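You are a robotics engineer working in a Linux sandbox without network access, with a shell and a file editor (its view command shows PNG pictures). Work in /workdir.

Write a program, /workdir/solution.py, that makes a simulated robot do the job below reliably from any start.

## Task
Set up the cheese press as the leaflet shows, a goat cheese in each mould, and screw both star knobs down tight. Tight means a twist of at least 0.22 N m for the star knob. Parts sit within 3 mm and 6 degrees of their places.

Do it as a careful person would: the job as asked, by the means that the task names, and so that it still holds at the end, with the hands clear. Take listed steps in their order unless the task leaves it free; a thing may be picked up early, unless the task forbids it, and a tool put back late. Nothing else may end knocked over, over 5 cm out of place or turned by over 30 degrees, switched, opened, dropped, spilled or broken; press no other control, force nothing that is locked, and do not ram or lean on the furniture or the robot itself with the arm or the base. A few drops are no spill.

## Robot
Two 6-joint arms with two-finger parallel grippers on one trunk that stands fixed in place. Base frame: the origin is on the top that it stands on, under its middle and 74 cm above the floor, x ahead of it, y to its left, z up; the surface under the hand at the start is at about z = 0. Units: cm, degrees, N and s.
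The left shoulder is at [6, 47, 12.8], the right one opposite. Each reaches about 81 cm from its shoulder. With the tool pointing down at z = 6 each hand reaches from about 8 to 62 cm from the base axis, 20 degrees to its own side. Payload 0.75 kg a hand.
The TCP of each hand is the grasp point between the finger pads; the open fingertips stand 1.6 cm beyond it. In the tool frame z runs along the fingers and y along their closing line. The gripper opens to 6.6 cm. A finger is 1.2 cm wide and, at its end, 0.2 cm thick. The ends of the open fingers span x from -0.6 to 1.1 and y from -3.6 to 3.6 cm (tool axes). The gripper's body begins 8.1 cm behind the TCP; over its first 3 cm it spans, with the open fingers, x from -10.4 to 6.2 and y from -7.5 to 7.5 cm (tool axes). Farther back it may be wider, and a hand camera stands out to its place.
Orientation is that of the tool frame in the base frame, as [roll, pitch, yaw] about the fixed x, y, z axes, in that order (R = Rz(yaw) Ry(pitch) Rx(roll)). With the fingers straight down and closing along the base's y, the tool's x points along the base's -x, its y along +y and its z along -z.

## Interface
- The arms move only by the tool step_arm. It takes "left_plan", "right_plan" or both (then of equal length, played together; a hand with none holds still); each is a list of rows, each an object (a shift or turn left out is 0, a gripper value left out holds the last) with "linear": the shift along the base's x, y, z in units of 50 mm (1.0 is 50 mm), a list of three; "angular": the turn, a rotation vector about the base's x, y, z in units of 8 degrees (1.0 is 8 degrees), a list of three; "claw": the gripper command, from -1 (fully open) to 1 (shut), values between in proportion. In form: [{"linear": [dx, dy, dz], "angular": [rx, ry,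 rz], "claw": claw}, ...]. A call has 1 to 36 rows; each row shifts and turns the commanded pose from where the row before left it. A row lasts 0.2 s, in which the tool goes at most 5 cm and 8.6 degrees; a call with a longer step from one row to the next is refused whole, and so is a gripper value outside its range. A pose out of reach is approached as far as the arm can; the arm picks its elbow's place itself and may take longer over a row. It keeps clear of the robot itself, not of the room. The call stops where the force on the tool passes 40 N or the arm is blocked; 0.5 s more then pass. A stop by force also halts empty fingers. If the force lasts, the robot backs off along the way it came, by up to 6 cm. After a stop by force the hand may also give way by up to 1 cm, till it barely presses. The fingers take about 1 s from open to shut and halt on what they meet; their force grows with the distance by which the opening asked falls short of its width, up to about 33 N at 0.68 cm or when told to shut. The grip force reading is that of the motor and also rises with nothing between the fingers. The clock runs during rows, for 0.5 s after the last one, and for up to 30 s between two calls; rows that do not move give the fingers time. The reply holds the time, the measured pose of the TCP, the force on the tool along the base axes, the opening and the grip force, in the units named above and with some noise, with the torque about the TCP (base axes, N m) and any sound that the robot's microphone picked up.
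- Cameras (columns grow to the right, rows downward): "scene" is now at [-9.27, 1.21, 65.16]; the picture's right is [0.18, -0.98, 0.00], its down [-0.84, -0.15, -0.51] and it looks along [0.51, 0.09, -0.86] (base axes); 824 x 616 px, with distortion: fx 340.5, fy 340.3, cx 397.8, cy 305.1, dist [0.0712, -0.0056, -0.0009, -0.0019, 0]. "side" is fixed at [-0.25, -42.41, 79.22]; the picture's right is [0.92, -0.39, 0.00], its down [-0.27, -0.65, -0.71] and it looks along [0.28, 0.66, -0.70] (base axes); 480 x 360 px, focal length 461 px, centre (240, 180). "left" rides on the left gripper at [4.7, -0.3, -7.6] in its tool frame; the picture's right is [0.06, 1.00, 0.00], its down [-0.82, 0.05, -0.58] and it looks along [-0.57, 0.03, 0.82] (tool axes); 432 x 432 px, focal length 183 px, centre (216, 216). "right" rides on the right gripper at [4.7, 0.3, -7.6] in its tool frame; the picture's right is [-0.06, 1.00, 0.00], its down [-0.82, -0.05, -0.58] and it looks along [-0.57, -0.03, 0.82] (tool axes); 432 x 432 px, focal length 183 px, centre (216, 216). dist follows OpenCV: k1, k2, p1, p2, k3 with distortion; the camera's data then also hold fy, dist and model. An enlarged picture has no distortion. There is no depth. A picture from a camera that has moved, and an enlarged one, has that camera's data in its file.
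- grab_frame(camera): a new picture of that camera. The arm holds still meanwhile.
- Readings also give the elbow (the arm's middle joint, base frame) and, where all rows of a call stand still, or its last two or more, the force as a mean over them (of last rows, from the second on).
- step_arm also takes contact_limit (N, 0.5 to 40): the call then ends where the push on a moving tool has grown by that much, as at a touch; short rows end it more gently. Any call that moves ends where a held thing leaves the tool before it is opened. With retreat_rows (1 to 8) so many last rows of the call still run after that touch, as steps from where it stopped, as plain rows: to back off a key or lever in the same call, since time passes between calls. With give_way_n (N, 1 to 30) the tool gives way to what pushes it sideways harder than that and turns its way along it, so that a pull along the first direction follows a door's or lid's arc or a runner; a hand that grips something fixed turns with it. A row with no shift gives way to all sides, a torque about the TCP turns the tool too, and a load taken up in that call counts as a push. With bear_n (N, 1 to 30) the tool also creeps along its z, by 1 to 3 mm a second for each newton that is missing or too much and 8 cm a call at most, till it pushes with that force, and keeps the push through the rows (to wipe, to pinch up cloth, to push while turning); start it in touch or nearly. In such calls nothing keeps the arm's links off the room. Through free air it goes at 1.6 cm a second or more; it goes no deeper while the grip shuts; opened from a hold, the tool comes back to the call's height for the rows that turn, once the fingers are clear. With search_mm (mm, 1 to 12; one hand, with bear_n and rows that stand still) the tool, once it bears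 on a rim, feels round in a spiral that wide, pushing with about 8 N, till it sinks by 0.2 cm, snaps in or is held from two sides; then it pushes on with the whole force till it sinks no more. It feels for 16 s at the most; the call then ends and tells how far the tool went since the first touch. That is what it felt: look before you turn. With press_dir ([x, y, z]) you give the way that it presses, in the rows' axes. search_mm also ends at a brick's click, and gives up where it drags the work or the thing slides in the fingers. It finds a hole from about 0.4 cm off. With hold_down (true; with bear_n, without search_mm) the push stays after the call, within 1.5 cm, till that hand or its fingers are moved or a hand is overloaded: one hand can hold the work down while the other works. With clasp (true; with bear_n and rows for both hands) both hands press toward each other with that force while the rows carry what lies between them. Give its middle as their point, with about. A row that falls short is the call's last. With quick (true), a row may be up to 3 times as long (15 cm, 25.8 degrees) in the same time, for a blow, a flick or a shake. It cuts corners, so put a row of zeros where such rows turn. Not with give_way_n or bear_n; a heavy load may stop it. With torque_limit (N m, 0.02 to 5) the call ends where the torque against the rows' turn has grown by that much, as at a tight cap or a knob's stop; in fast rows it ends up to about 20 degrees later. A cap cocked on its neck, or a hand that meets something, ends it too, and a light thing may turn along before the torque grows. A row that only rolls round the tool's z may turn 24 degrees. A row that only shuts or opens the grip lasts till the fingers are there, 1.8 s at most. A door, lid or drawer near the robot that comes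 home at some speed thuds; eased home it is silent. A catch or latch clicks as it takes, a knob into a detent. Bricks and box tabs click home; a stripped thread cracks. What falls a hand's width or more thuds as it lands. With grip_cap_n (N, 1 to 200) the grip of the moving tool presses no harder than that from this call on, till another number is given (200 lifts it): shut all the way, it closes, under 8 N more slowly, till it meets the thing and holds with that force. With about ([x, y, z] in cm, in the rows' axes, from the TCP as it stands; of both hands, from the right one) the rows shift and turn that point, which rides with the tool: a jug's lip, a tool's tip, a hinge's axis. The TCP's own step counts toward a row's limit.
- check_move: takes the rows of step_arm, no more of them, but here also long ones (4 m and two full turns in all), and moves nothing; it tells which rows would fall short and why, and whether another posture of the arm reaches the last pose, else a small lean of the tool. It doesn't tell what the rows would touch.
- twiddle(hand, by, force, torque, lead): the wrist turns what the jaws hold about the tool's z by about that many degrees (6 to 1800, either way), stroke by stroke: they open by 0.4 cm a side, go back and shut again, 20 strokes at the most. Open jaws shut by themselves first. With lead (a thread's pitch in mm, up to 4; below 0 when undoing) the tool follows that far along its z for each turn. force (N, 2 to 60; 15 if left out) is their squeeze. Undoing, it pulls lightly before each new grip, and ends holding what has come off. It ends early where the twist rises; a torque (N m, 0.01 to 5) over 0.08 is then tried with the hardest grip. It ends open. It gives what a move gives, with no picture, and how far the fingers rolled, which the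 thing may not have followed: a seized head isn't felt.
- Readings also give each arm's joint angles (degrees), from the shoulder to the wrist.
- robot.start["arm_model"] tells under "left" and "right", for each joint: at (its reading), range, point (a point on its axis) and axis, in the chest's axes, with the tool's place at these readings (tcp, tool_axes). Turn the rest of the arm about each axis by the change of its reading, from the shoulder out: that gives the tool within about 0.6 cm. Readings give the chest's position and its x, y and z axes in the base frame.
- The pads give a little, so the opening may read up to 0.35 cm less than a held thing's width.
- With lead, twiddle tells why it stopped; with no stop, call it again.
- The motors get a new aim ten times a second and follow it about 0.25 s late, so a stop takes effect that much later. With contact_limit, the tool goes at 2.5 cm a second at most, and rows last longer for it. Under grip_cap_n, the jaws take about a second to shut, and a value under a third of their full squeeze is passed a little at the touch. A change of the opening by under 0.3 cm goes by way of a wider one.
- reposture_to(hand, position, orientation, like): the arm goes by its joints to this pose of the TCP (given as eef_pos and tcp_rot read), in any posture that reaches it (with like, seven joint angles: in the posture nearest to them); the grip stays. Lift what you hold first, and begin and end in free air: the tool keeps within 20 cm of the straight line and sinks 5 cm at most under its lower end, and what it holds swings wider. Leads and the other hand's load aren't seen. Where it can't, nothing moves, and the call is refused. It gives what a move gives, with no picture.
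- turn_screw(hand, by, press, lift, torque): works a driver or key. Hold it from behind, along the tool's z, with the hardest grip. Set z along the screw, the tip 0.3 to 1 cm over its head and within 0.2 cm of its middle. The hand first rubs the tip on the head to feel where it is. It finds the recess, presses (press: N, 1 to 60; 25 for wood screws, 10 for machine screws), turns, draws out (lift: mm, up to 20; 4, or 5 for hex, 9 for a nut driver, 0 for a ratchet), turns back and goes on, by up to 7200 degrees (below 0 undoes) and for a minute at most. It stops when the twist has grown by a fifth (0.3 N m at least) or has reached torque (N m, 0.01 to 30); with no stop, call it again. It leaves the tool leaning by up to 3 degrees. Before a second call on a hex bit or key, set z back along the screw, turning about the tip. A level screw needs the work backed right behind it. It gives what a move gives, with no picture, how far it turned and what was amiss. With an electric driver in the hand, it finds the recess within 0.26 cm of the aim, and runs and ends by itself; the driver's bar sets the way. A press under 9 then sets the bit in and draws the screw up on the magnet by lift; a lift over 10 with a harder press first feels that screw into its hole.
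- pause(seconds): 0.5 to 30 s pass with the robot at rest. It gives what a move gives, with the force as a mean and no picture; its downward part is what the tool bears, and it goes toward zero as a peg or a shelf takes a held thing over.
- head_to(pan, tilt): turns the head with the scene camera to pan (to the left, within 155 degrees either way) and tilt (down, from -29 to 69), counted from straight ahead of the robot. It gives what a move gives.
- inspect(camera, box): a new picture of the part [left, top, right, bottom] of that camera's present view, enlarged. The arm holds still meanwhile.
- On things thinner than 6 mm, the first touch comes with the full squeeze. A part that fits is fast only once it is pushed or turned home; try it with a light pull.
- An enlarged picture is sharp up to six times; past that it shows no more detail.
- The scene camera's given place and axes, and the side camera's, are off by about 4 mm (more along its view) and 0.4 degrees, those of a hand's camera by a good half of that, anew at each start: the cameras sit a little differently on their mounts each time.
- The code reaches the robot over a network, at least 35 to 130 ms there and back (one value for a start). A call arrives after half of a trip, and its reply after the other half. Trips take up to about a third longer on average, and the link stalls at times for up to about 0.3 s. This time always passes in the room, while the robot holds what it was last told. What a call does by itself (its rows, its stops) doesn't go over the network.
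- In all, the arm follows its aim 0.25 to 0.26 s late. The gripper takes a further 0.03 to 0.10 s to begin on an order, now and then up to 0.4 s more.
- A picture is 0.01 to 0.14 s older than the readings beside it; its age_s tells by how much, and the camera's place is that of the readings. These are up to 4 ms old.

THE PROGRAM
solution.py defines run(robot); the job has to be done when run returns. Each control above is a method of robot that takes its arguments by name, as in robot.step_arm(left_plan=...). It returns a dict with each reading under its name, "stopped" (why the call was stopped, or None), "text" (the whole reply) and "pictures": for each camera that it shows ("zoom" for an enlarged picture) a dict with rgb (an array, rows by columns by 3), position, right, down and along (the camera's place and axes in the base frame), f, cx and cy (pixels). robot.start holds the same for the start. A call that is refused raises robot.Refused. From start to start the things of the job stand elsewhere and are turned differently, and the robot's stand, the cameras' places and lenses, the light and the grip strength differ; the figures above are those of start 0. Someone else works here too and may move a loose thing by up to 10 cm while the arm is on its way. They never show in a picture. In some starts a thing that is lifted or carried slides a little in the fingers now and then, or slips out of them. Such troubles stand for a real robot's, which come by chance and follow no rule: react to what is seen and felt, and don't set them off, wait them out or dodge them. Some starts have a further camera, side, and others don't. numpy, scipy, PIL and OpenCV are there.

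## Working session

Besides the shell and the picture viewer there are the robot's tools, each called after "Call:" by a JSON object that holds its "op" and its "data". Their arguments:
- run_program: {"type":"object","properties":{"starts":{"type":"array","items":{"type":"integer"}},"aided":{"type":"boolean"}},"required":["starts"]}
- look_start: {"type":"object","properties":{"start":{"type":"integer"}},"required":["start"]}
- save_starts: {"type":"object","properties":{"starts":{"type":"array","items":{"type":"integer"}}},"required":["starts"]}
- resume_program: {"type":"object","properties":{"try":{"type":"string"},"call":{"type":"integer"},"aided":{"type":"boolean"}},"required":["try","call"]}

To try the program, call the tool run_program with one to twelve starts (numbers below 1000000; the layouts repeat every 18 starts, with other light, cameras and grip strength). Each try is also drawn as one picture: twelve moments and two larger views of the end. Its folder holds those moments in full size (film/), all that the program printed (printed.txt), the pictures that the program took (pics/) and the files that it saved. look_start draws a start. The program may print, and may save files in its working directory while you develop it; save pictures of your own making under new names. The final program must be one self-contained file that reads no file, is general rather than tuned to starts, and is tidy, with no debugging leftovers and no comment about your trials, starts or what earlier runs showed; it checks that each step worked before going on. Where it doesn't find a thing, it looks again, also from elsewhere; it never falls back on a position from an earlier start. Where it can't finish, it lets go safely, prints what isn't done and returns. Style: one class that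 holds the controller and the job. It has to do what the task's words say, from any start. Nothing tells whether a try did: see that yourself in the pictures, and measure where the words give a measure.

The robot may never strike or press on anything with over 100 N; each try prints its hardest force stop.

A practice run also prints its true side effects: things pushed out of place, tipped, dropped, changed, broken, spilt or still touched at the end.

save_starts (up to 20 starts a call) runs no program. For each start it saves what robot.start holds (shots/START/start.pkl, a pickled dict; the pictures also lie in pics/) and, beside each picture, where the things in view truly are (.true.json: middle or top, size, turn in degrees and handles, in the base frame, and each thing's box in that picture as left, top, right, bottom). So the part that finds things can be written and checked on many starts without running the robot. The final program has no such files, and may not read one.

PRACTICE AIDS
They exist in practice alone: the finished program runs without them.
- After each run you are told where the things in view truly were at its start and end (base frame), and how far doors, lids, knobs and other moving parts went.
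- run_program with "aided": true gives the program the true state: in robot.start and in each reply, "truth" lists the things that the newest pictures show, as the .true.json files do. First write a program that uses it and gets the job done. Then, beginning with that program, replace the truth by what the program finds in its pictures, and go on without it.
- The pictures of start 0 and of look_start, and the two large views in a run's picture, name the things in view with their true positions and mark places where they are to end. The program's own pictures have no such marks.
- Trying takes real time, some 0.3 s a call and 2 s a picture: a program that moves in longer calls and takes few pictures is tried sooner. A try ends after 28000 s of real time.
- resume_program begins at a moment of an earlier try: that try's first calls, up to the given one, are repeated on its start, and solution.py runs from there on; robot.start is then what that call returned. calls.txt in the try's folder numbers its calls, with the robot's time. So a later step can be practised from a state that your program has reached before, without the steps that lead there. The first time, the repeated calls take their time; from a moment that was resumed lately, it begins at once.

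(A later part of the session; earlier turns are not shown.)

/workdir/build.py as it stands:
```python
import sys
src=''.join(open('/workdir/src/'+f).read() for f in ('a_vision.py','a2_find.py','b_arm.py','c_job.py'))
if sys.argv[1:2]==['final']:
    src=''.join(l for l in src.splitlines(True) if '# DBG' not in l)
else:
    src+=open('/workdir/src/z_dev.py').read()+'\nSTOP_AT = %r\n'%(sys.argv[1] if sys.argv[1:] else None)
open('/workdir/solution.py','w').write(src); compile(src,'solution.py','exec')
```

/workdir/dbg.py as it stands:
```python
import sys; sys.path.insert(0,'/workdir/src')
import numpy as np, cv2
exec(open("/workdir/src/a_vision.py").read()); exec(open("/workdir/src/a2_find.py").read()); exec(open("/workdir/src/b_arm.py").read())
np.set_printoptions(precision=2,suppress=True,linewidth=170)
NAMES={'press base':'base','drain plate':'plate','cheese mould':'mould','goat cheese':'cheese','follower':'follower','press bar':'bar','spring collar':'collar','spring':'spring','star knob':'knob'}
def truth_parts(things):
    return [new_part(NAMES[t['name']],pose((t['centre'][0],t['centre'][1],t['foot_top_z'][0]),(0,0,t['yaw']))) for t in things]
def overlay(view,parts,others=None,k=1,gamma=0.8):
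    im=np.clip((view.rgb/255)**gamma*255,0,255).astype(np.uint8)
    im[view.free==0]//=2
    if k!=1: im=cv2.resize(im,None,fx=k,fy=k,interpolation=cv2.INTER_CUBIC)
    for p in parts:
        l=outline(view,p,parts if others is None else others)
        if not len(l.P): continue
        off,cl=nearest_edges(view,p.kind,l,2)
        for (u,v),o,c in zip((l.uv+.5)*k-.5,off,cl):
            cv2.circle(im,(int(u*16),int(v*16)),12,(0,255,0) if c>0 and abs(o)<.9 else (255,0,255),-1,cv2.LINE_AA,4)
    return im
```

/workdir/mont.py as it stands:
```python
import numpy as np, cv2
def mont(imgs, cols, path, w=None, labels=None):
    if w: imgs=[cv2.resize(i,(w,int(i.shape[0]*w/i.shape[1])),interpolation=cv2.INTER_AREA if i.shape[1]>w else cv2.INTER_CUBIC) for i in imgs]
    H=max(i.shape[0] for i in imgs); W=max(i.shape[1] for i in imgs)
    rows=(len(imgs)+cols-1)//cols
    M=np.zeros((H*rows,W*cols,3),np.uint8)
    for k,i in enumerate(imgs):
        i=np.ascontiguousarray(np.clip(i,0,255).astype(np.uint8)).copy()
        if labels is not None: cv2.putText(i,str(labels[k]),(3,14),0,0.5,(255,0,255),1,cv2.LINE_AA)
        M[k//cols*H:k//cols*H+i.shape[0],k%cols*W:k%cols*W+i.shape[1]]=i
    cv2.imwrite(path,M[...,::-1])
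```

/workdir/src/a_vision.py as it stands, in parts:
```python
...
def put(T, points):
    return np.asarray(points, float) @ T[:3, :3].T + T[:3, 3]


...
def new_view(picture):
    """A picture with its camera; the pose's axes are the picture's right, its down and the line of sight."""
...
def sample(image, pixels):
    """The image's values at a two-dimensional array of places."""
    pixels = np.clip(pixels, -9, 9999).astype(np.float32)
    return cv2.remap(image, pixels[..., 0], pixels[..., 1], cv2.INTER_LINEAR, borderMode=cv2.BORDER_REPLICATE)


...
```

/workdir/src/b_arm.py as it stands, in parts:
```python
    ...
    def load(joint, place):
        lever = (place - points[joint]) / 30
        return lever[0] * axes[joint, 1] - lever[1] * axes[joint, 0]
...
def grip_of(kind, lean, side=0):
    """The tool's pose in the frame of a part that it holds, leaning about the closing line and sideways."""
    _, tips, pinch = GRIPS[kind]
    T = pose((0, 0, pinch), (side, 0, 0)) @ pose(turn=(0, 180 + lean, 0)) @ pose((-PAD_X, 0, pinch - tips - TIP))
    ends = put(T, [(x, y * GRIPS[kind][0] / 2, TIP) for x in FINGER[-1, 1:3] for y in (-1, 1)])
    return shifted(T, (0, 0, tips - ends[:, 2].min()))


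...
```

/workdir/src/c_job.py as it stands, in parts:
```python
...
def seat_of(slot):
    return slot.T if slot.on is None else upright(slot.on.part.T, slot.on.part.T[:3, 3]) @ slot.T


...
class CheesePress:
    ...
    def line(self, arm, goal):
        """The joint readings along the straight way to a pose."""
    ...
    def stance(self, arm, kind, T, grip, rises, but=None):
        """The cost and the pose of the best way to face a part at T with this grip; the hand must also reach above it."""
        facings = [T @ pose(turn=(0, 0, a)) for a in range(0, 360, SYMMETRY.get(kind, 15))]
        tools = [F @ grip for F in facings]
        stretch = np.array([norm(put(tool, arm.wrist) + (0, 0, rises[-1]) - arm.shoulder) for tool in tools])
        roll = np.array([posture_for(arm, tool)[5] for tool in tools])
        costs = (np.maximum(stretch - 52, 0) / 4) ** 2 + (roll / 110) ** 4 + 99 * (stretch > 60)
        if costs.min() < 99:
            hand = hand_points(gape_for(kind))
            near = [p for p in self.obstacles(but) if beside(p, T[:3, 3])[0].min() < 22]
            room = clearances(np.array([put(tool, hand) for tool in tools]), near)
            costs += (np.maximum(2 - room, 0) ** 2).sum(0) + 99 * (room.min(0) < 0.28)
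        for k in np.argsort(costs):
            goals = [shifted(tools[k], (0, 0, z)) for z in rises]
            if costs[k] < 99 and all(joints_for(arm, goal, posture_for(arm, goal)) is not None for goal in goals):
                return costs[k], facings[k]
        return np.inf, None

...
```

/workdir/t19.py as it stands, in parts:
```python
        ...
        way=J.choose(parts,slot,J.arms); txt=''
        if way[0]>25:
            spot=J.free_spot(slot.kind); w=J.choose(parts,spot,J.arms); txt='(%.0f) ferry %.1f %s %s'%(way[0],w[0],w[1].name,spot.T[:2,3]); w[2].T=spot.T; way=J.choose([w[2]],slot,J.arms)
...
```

```bash
cd /workdir && python3 - <<'E'
s=open('src/c_job.py').read()
s=s.replace("np.array([put(tool, hand) for tool in tools]), near)","np.array([put(tool, hand) for tool in tools]) + (0, 0, rises[0]), near)")
open('src/c_job.py','w').write(s)
s=open('t19.py').read()
s=s.replace("        if way[0]>25:","""        if slot.kind=='bar':
            for arm in J.arms:
              for lean in (0,8,16,24,32):
                print('     ',arm.name,lean,[(round(J.stance(arm,'bar',seat_of(slot),g,(.1,slot.mouth+3.5))[0],1),round(J.stance(arm,'bar',parts[0].T,g,(0,5),parts[0])[0],1)) for side in(-10,0,10) for g in [grip_of('bar',-lean,side)]])
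        if way[0]>25 and slot.kind!='bar':""")
open('t19.py','w').write(s)
E
python3 build.py; python3 t19.py | sed 's/np.float64//g'
```

```text
start 3
  plate      0.5 left  [33.81  0.53] yaw -87 [ 0.17  0.   -0.98]  0.1s
  mould      0.4 left  [36.71 26.28] yaw -30 [ 0.17  0.   -0.98]  0.4s
  mould      0.0 left  [26.63 27.21] yaw -30 [ 0.  0. -1.]  0.4s
  mould      0.0 left  [18.63 26.28] yaw -30 [ 0.  0. -1.]  0.4s
  cheese     2.6 left  [36.97 36.23] yaw -15 [ 0.17  0.   -0.98]  0.4s
  cheese     2.2 left  [28.96 36.25] yaw -30 [ 0.  0. -1.]  0.5s
  cheese     2.2 left  [20.93 36.25] yaw -30 [ 0.  0. -1.]  0.3s
  follower   0.4 left  [30.41 47.46] yaw 0 [ 0.17  0.   -0.98]  0.4s
  follower   0.0 left  [39.93 49.25] yaw 0 [ 0.  0. -1.]  0.5s
  follower   0.0 left  [20.33 45.51] yaw 15 [ 0.  0. -1.]  0.3s
      left 0 [((1.0), (10.1)), ((0.2), inf), ((0.1), inf)]
      left 8 [((0.3), inf), ((0.0), inf), ((0.1), (7.0))]
      left 16 [((0.1), inf), ((0.0), inf), ((0.1), (8.1))]
      left 24 [((0.2), inf), ((0.0), inf), ((0.2), inf)]
      left 32 [((0.2), inf), ((0.0), inf), ((0.2), inf)]
      right 0 [(inf, inf), (inf, inf), (inf, inf)]
      right 8 [(inf, inf), (inf, inf), (inf, inf)]
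      right 16 [(inf, inf), (inf, inf), (inf, inf)]
      right 24 [(inf, inf), (inf, inf), (inf, inf)]
      right 32 [(inf, inf), (inf, inf), (inf, inf)]
  NONE bar
  bar        0.0 left  [47.09  2.04] yaw 90 [0. 0. 1.]  0.6s
  collar     1.6 right [ 37.57 -15.03] yaw -45 [ 0.  0. -1.]  0.7s
  collar     1.5 left  [41.8 10.9] yaw -60 [ 0.  0. -1.]  0.2s
  spring     5.3 left  [41.48 20.02] yaw -60 [ 0.34  0.   -0.94]  0.4s
  spring     1.2 left  [40.69 15.6 ] yaw -45 [ 0.  0. -1.]  0.2s
  collar     1.4 right [41.36 -2.45] yaw -105 [-0.26  0.   -0.97]  0.6s
  collar     1.1 left  [41.76  3.5 ] yaw -45 [ 0.17  0.   -0.98]  0.2s
  knob       0.1 right [28.5 -1. ] yaw -60 [ 0.  0. -1.] (inf) ferry 0.4 left [28.5 -1. ] 0.3s
  knob       7.6 left  [46.94 23.73] yaw -146 [ 0.  0. -1.]  0.0s
start 4
  plate      0.3 right [30.97 -5.84] yaw -88 [ 0.  0. -1.]  0.2s
  mould      0.6 left  [29.27 26.13] yaw -45 [ 0.17  0.   -0.98]  0.7s
  mould      0.0 left  [36.9  26.43] yaw -30 [ 0.  0. -1.]  0.5s
  mould      0.3 left  [18.05 23.32] yaw -135 [ 0.  0. -1.]  0.3s
  cheese     3.0 left  [26.49 35.6 ] yaw -30 [ 0.17  0.   -0.98]  0.5s
  cheese     2.2 left  [18.46 35.76] yaw -45 [ 0.  0. -1.]  0.5s
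  cheese     2.2 left  [34.52 35.44] yaw -15 [ 0.  0. -1.]  0.4s
  follower   0.7 left  [40.63 45.03] yaw 0 [ 0.17  0.   -0.98]  0.5s
  follower   0.0 left  [21.21 48.32] yaw 0 [ 0.  0. -1.]  0.5s
  follower   0.0 left  [29.03 44.64] yaw 0 [ 0.  0. -1.]  0.5s
      left 0 [((1.4), (8.4)), ((0.9), inf), ((0.8), (6.2))]
      left 8 [((0.4), inf), ((0.1), inf), ((0.2), (5.3))]
      left 16 [((0.1), inf), ((0.0), inf), ((0.1), (6.5))]
      left 24 [((0.1), inf), ((0.0), inf), ((0.1), inf)]
      left 32 [((0.2), inf), ((0.0), inf), ((0.2), inf)]
      right 0 [(inf, inf), ((3.4), inf), (inf, inf)]
      right 8 [(inf, inf), (inf, inf), (inf, inf)]
      right 16 [(inf, inf), (inf, inf), (inf, inf)]
      right 24 [(inf, inf), (inf, inf), (inf, inf)]
      right 32 [(inf, inf), (inf, inf), (inf, inf)]
  bar        9.4 left  [47.12  3.9 ] yaw -90 [ 0.    0.14 -0.99]  0.8s
  collar     1.4 right [ 39.01 -13.13] yaw -45 [ 0.  0. -1.]  0.5s
  collar     1.4 left  [39.35  9.89] yaw -45 [ 0.  0. -1.]  0.2s
  spring     7.2 left  [31.49 19.77] yaw -45 [ 0.5   0.   -0.87]  0.3s
  spring     1.2 left  [37.6  17.61] yaw -45 [ 0.  0. -1.]  0.2s
  collar     0.8 right [41.58 -6.57] yaw 0 [ 0.17  0.   -0.98]  0.6s
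  collar     1.3 left  [39.75  1.23] yaw -60 [ 0.17  0.   -0.98]  0.4s
  knob       0.3 right [29.5  0. ] yaw -60 [ 0.  0. -1.] (inf) ferry 0.4 left [29.5  0. ] 0.4s
  knob       0.1 left  [43.86 29.62] yaw -83 [ 0.  0. -1.]  0.0s
start 8
  plate      0.5 left  [33.01  0.33] yaw -94 [ 0.17  0.   -0.98]  0.2s
  mould      0.5 left  [25.56 26.68] yaw -45 [ 0.17  0.   -0.98]  0.6s
  mould      0.0 left  [16.82 26.15] yaw -60 [ 0.  0. -1.]  0.5s
  mould      0.0 left  [34.51 26.58] yaw -30 [ 0.  0. -1.]  0.3s
  cheese     2.7 left  [35.24 36.92] yaw -15 [ 0.17  0.   -0.98]  0.5s
  cheese     2.2 left  [27.2  36.73] yaw -30 [ 0.  0. -1.]  0.5s
  cheese     2.2 left  [19.17 36.53] yaw -45 [ 0.  0. -1.]  0.4s
  follower   0.5 left  [28.89 45.42] yaw 0 [ 0.17  0.   -0.98]  0.5s
  follower   0.0 left  [37.21 49.92] yaw 0 [ 0.  0. -1.]  0.5s
  follower   0.0 left  [20.45 46.75] yaw 0 [ 0.  0. -1.]  0.4s
      left 0 [((0.6), inf), ((0.5), inf), ((0.7), inf)]
      left 8 [((0.1), inf), ((0.0), inf), ((0.1), (6.9))]
      left 16 [((0.1), inf), ((0.0), inf), ((0.1), (7.4))]
      left 24 [((0.1), inf), ((0.0), inf), ((0.1), (7.6))]
      left 32 [((0.2), inf), ((0.0), inf), ((0.2), (8.2))]
      right 0 [(inf, inf), (inf, inf), (inf, inf)]
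      right 8 [(inf, inf), ((9.3), inf), (inf, inf)]
      right 16 [((6.6), inf), ((8.0), inf), (inf, inf)]
      right 24 [((6.2), inf), (inf, inf), (inf, inf)]
      right 32 [((6.3), inf), (inf, inf), (inf, inf)]
  bar       11.3 left  [46.59 -0.17] yaw -91 [ 0.28  0.13 -0.95]  0.7s
  collar     1.4 right [ 29.57 -20.88] yaw -45 [ 0.  0. -1.]  0.6s
  collar     1.4 left  [40.4   9.81] yaw -60 [ 0.  0. -1.]  0.2s
  spring     6.7 left  [39.69 15.53] yaw -45 [ 0.5   0.   -0.87]  0.4s
  spring     1.2 left  [43.19 20.72] yaw -60 [ 0.  0. -1.]  0.2s
  collar     1.4 right [40.73 -1.46] yaw -105 [-0.26  0.   -0.97]  0.9s
  collar     0.8 left  [40.32  3.66] yaw -45 [ 0.17  0.   -0.98]  0.2s
  knob       0.4 right [30.  0.] yaw -60 [ 0.  0. -1.] (inf) ferry 0.5 left [30.  0.] 0.2s
  knob       0.2 left  [43.79 28.72] yaw -75 [ 0.  0. -1.]  0.0s
start 9
  plate      1.0 left  [33.62 -1.6 ] yaw -92 [ 0.17  0.   -0.98]  0.1s
  mould      0.4 left  [36.15 26.34] yaw -30 [ 0.17  0.   -0.98]  0.4s
  mould      0.0 left  [ 8.95 16.31] yaw -90 [ 0.  0. -1.]  0.4s
  mould      0.0 left  [27.27 26.68] yaw -75 [ 0.  0. -1.]  0.3s
  cheese     2.6 left  [35.54 37.09] yaw -15 [ 0.17  0.   -0.98]  0.4s
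  cheese     2.2 left  [27.53 36.89] yaw -30 [ 0.  0. -1.]  0.5s
  cheese     2.2 left  [19.52 36.68] yaw -30 [ 0.  0. -1.]  0.4s
  follower   0.4 left  [29.03 48.49] yaw 0 [ 0.17  0.   -0.98]  0.4s
  follower   0.0 left  [20.04 50.49] yaw 15 [ 0.  0. -1.]  0.8s
  follower   0.3 left  [46.38 42.54] yaw -60 [ 0.  0. -1.]  0.4s
      left 0 [((0.8), inf), ((0.2), inf), ((0.2), inf)]
      left 8 [((0.2), inf), ((0.0), inf), ((0.1), (5.2))]
      left 16 [((0.1), inf), ((0.0), inf), ((0.1), (5.0))]
      left 24 [((0.1), inf), ((0.0), inf), ((0.1), (4.9))]
      left 32 [((0.2), inf), ((0.0), inf), ((0.2), (5.4))]
      right 0 [(inf, inf), (inf, inf), (inf, inf)]
      right 8 [(inf, inf), (inf, inf), (inf, inf)]
      right 16 [(inf, inf), (inf, inf), (inf, inf)]
      right 24 [(inf, inf), (inf, inf), (inf, inf)]
      right 32 [(inf, inf), (inf, inf), (inf, inf)]
  bar        8.3 left  [47.42  0.56] yaw -92 [ 0.28  0.13 -0.95]  0.7s
  collar     1.4 right [ 37.89 -16.25] yaw -45 [ 0.  0. -1.]  0.6s
  collar     1.4 left  [40.38 10.01] yaw -60 [ 0.  0. -1.]  0.3s
  spring     5.7 left  [37.69 19.  ] yaw -45 [ 0.34  0.   -0.94]  0.5s
  spring     1.2 left  [38.79 14.74] yaw -45 [ 0.  0. -1.]  0.2s
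  collar     1.5 right [40.47 -0.9 ] yaw -105 [-0.26  0.   -0.97]  0.7s
  collar     0.8 left  [41.06  4.43] yaw -45 [ 0.17  0.   -0.98]  0.3s
  NONE knob
  knob       0.0 left  [32.   18.52] yaw -13 [0. 0. 1.] (inf) ferry 0.9 left [9.5 6. ] 0.5s
  knob       1.1 left  [9.5 6. ] yaw -60 [ 0.  0. -1.]  0.0s
start 13
  plate      1.2 right [30.85 -4.6 ] yaw -83 [ 0.  0. -1.]  0.2s
  mould      0.5 left  [35.16 25.29] yaw -30 [ 0.17  0.   -0.98]  0.9s
  mould      0.0 left  [23.26 26.46] yaw -75 [ 0.  0. -1.]  0.8s
  mould      0.0 left  [14.12 27.61] yaw -30 [ 0.  0. -1.]  0.5s
  cheese     2.6 left  [37.33 36.35] yaw -15 [ 0.17  0.   -0.98]  0.8s
  cheese     2.2 left  [21.31 36.67] yaw -30 [ 0.  0. -1.]  1.3s
  cheese     2.2 left  [29.32 36.51] yaw -30 [ 0.  0. -1.]  0.7s
  follower   0.4 left  [29.52 46.76] yaw 0 [ 0.  0. -1.]  0.8s
  follower   0.0 left  [38.4  46.25] yaw 0 [ 0.  0. -1.]  1.2s
  follower   2.2 left  [18.56 49.16] yaw 15 [-0.26  0.   -0.97]  0.7s
      left 0 [((0.5), (7.8)), ((0.1), inf), ((0.1), (5.7))]
      left 8 [((0.1), (10.9)), ((0.0), inf), ((0.1), (5.1))]
      left 16 [((0.1), inf), ((0.0), inf), ((0.1), (6.6))]
      left 24 [((0.1), inf), ((0.0), inf), ((0.1), inf)]
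      left 32 [((0.2), inf), ((0.0), inf), ((0.2), inf)]
      right 0 [(inf, inf), (inf, inf), (inf, inf)]
      right 8 [(inf, inf), (inf, inf), (inf, inf)]
      right 16 [(inf, inf), (inf, inf), (inf, inf)]
      right 24 [(inf, inf), (inf, inf), (inf, inf)]
      right 32 [(inf, inf), (inf, inf), (inf, inf)]
  bar        8.2 left  [46.68  4.61] yaw -90 [ 0.    0.14 -0.99]  0.9s
  collar     1.4 right [ 41.11 -11.86] yaw -45 [ 0.  0. -1.]  0.8s
  collar     1.4 left  [41.06 11.49] yaw -45 [ 0.  0. -1.]  0.3s
  spring     5.4 left  [40.69 24.94] yaw -30 [ 0.34  0.   -0.94]  0.7s
  spring     1.2 left  [30.76 11.71] yaw -60 [ 0.  0. -1.]  0.3s
  collar     1.3 right [41.35 -3.87] yaw 15 [ 0.17  0.   -0.98]  0.7s
  collar     1.1 left  [39.28  1.6 ] yaw -60 [ 0.17  0.   -0.98]  0.2s
  knob       0.2 right [29.  -0.5] yaw -60 [ 0.  0. -1.] (inf) ferry 0.4 left [29.  -0.5] 0.3s
  knob       0.3 left  [27.82 19.23] yaw -35 [ 0.  0. -1.]  0.0s
start 17
  plate      0.8 left  [33.47 -1.12] yaw -88 [ 0.17  0.   -0.98]  0.2s
  mould      1.2 left  [40.61 25.59] yaw -30 [ 0.17  0.   -0.98]  0.5s
  mould      0.0 left  [28.02 26.65] yaw -30 [ 0.  0. -1.]  0.4s
  mould      0.0 left  [20.67 22.22] yaw -30 [ 0.  0. -1.]  0.5s
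  cheese     3.9 left  [37.03 36.81] yaw -15 [ 0.17  0.   -0.98]  0.5s
  cheese     2.5 left  [28.99 36.45] yaw -30 [ 0.  0. -1.]  0.4s
  cheese     2.2 left  [20.96 36.09] yaw -30 [ 0.  0. -1.]  0.4s
  follower   1.6 left  [27.09 48.04] yaw 0 [ 0.17  0.   -0.98]  0.4s
  follower   0.2 left  [33.98 51.19] yaw 15 [ 0.  0. -1.]  0.5s
  follower   0.0 left  [19.93 49.88] yaw -15 [ 0.  0. -1.]  0.8s
      left 0 [((3.3), (8.0)), ((2.2), inf), ((1.7), (5.8))]
      left 8 [((1.5), (10.9)), ((0.8), inf), ((0.5), (5.4))]
      left 16 [((0.5), inf), ((0.1), inf), ((0.1), inf)]
      left 24 [((0.1), inf), ((0.0), inf), ((0.1), inf)]
      left 32 [((0.2), inf), ((0.0), inf), ((0.2), inf)]
      right 0 [(inf, inf), ((3.3), inf), ((2.7), inf)]
      right 8 [(inf, inf), (inf, inf), (inf, inf)]
      right 16 [(inf, inf), (inf, inf), (inf, inf)]
      right 24 [(inf, inf), (inf, inf), (inf, inf)]
      right 32 [(inf, inf), (inf, inf), (inf, inf)]
  bar       10.0 left  [46.57  4.95] yaw -90 [ 0.    0.14 -0.99]  0.7s
  collar     1.4 right [ 32.96 -17.92] yaw -45 [ 0.  0. -1.]  0.4s
  collar     1.4 left  [39.52 18.87] yaw -45 [ 0.  0. -1.]  0.3s
  spring     8.7 left  [34.63 25.37] yaw -30 [ 0.5   0.   -0.87]  0.4s
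  spring     1.2 left  [30.46 20.6 ] yaw -15 [ 0.  0. -1.]  0.2s
  collar     1.7 right [41.34 -0.64] yaw -105 [-0.26  0.   -0.97]  0.8s
  collar     0.8 left  [40.79  4.07] yaw -45 [ 0.17  0.   -0.98]  0.3s
  NONE knob
  knob       0.0 left  [10.  -5.5] yaw 0 [0. 0. 1.] (inf) ferry 0.5 left [10.  -5.5] 0.4s
  knob       2.4 left  [45.56 32.39] yaw -154 [ 0.  0. -1.]  0.0s
```

```bash
cd /workdir && cat > t20.py <<'E'
from dbg import *
from mont import mont
import pickle,json
ims=[]
for s in range(18):
    st=pickle.load(open(f'shots/{s}/start.pkl','rb')); p=st['pictures']['scene']
    Tr=json.load(open(f'shots/{s}/pics/000_scene.true.json'))['things']
    bar=[t for t in Tr if t['name']=='press bar']
    v=new_view(p)
    X,Y=np.meshgrid(np.arange(58,40,-.05),np.arange(36,-16,-.1),indexing='ij')
    q=(np.dstack([X,Y,0*X])-v.T[:3,3])@v.T[:3,:3]
    K=np.array([[p['f'],0,p['cx']-.5],[0,p['fy'],p['cy']-.5],[0,0,1]])
    uv=cv2.projectPoints(q.reshape(-1,3),np.zeros(3),np.zeros(3),K,np.array(p['dist'],float))[0].reshape(X.shape+(2,))
    im=sample(np.float32(p['rgb']),uv); im=(im/np.percentile(im,99))**.9*255; im=np.ascontiguousarray(np.clip(im,0,255).astype(np.uint8))
    if bar:
        x=bar[0]['centre'][0]+1.7
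        for d in range(5): cv2.line(im,(0,int((58-x-d)/.05)),(520,int((58-x-d)/.05)),(255,0,255) if d==0 else (0,255,255),1)
        print(s,bar[0]['centre'],bar[0]['yaw'])
    ims.append(im[60:260])
mont(ims,3,'pics/a.png',labels=list(range(18)))
E
python3 t20.py
```

```text
0 [46.3, 4.5, 0.8] -92.0
1 [46.3, 4.1, 0.8] -92.0
2 [46.2, 5.4, 0.8] -89.0
3 [46.8, 1.9, 0.8] -90.0
4 [46.7, 4.1, 0.8] -89.0
5 [46.0, -2.2, 0.8] -89.0
6 [46.1, -0.6, 0.8] -90.0
7 [47.0, 4.5, 0.8] -90.0
8 [46.5, -0.2, 0.8] -91.0
9 [47.0, 0.0, 0.8] -93.0
10 [47.5, 3.3, 0.8] -90.0
11 [47.0, 4.5, 0.8] -90.0
12 [45.9, 3.8, 0.8] -90.0
13 [47.0, 4.5, 0.8] -90.0
14 [46.3, 4.0, 0.8] -87.0
15 [45.7, 4.3, 0.8] -90.0
16 [52.0, 4.5, 0.8] -90.0
17 [47.0, 4.5, 0.8] -90.0
```

View /workdir/pics/a.png

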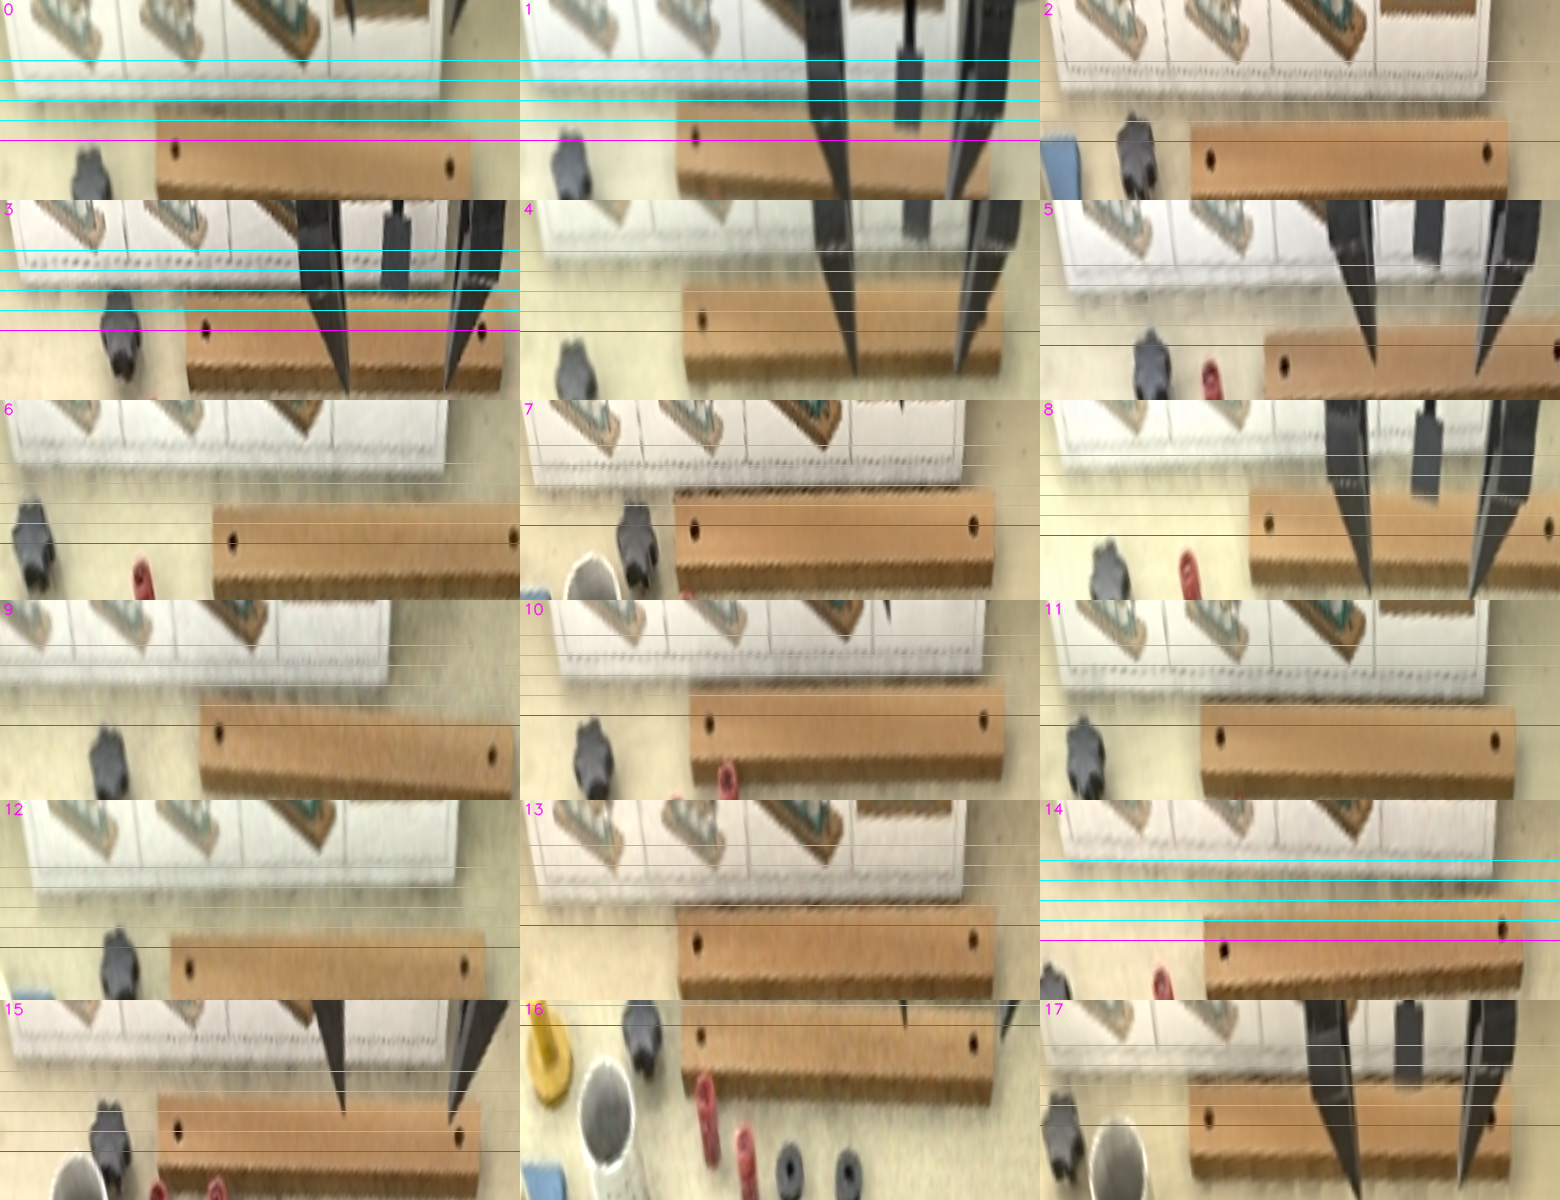

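```bash
cd /workdir && python3 - <<'E'
import json,cv2,numpy as np
for s in range(18):
    Tr=json.load(open(f'shots/{s}/pics/000_scene.true.json'))['things']
    print(s,' '.join('%s(%.0f,%.0f)'%(t['name'].split()[-1][:3],*t['centre'][:2]) for t in Tr))
from mont import mont
mont([cv2.imread(f'shots/{s}/pics/000_scene.png')[...,::-1] for s in (16,116 if 0 else 106,5,7)],2,'pics/a.png')
E
```

```text
0 bas(20,6) pla(34,-2) mou(11,29) che(23,37) fol(20,46) mou(29,27) che(31,36) fol(28,46) mou(36,25) che(39,36) fol(39,47) bar(46,4) col(38,-17) col(41,4) spr(37,17) col(41,-1)
1 bas(21,2) pla(34,-5) mou(17,23) che(20,36) fol(22,50) mou(25,27) che(28,36) fol(29,45) mou(33,26) che(36,36) fol(41,46) bar(46,4) col(40,-10) col(41,3) spr(35,17) col(41,-3)
2 bas(17,6) pla(33,-4) mou(16,30) che(27,35) fol(20,46) mou(28,27) che(35,36) fol(30,48) mou(38,26) che(43,36) fol(37,48) bar(46,5) col(41,-9) col(41,3) spr(38,15) col(41,-4)
3 bas(18,5) pla(34,0) mou(18,26) che(20,36) fol(20,45) mou(26,27) che(28,36) fol(30,47) mou(36,26) che(36,36) fol(40,49) bar(47,2) col(37,-15) col(41,3) spr(40,15) col(41,-3)
4 bas(18,3) pla(31,-6) mou(18,23) che(18,36) fol(21,48) mou(29,26) che(26,36) fol(29,45) mou(36,27) che(34,36) fol(40,45) bar(47,4) col(39,-13) col(39,1) spr(37,18) col(41,-6)
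5 bas(19,2) pla(34,-1) mou(17,26) che(20,36) fol(22,46) mou(28,27) che(28,36) fol(30,46) mou(36,22) che(36,36) fol(47,43) bar(46,-2) col(34,-20) col(41,3) spr(40,13) col(41,-4)
6 bas(17,6) pla(33,2) mou(18,26) che(21,35) fol(19,45) mou(29,26) che(29,35) fol(28,45) mou(36,27) che(37,36) fol(48,41) bar(46,-1) col(34,-21) col(41,2) spr(40,15) col(41,-5)
7 bas(18,5) pla(33,2) mou(15,27) che(24,36) fol(15,36) mou(29,26) che(32,36) fol(20,47) mou(40,26) che(40,36) fol(36,47) bar(47,4) col(39,-16) col(40,3) spr(37,17) col(42,-6)
8 bas(17,3) pla(33,0) mou(17,26) che(19,36) fol(20,47) mou(26,26) che(27,36) fol(29,45) mou(34,26) che(35,37) fol(37,50) bar(46,-0) col(30,-21) col(40,4) spr(40,15) col(41,-2)
9 bas(20,5) pla(33,-2) mou(8,16) che(19,36) fol(20,50) mou(27,26) che(27,36) fol(29,48) mou(36,26) che(35,36) fol(46,42) bar(47,0) col(38,-17) col(41,4) spr(38,14) col(40,-2)
10 bas(20,5) pla(34,0) mou(16,26) che(21,37) fol(10,35) mou(27,26) che(29,37) fol(28,45) mou(35,25) che(37,36) fol(38,49) bar(48,3) col(35,-20) col(42,4) spr(43,15) col(30,-16)
11 bas(19,4) pla(34,-4) mou(13,25) che(20,36) fol(19,47) mou(29,25) che(28,36) fol(30,48) mou(37,25) che(36,36) fol(45,40) bar(47,4) col(28,-23) col(42,3) spr(36,15) col(42,-2)
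12 bas(22,3) pla(34,-0) mou(6,16) che(25,36) fol(20,49) mou(29,25) che(33,35) fol(27,45) mou(38,26) che(41,35) fol(41,47) bar(46,4) col(38,-15) col(41,4) spr(41,14) col(41,-1)
13 bas(18,6) pla(31,-5) mou(14,28) che(22,37) fol(19,49) mou(24,26) che(30,36) fol(30,47) mou(36,25) che(38,36) fol(39,46) bar(47,4) col(41,-12) col(40,2) spr(31,12) col(42,-4)
14 bas(22,1) pla(34,-1) mou(11,26) che(15,36) fol(21,49) mou(20,22) che(23,36) fol(29,47) mou(35,26) che(31,36) fol(43,48) bar(46,4) col(32,-19) col(41,1) spr(39,15) col(41,-6)
15 bas(20,6) pla(34,-1) mou(21,27) che(17,36) fol(22,50) mou(28,27) che(25,36) fol(30,45) mou(39,26) che(33,36) fol(37,49) bar(46,4) col(35,-17) col(41,2) spr(41,14) col(41,-3)
16 bas(22,4) pla(39,2) mou(21,27) che(26,36) fol(21,47) mou(34,26) che(34,36) fol(30,46) mou(44,26) che(42,36) fol(52,33) bar(52,4) col(38,-21) col(46,3) spr(45,13) col(36,-13)
17 bas(23,1) pla(34,-2) mou(21,22) che(21,36) fol(20,49) mou(28,26) che(29,36) fol(28,48) mou(41,25) che(37,36) fol(34,51) bar(47,4) col(34,-18) col(41,4) spr(31,20) col(42,-1)
```

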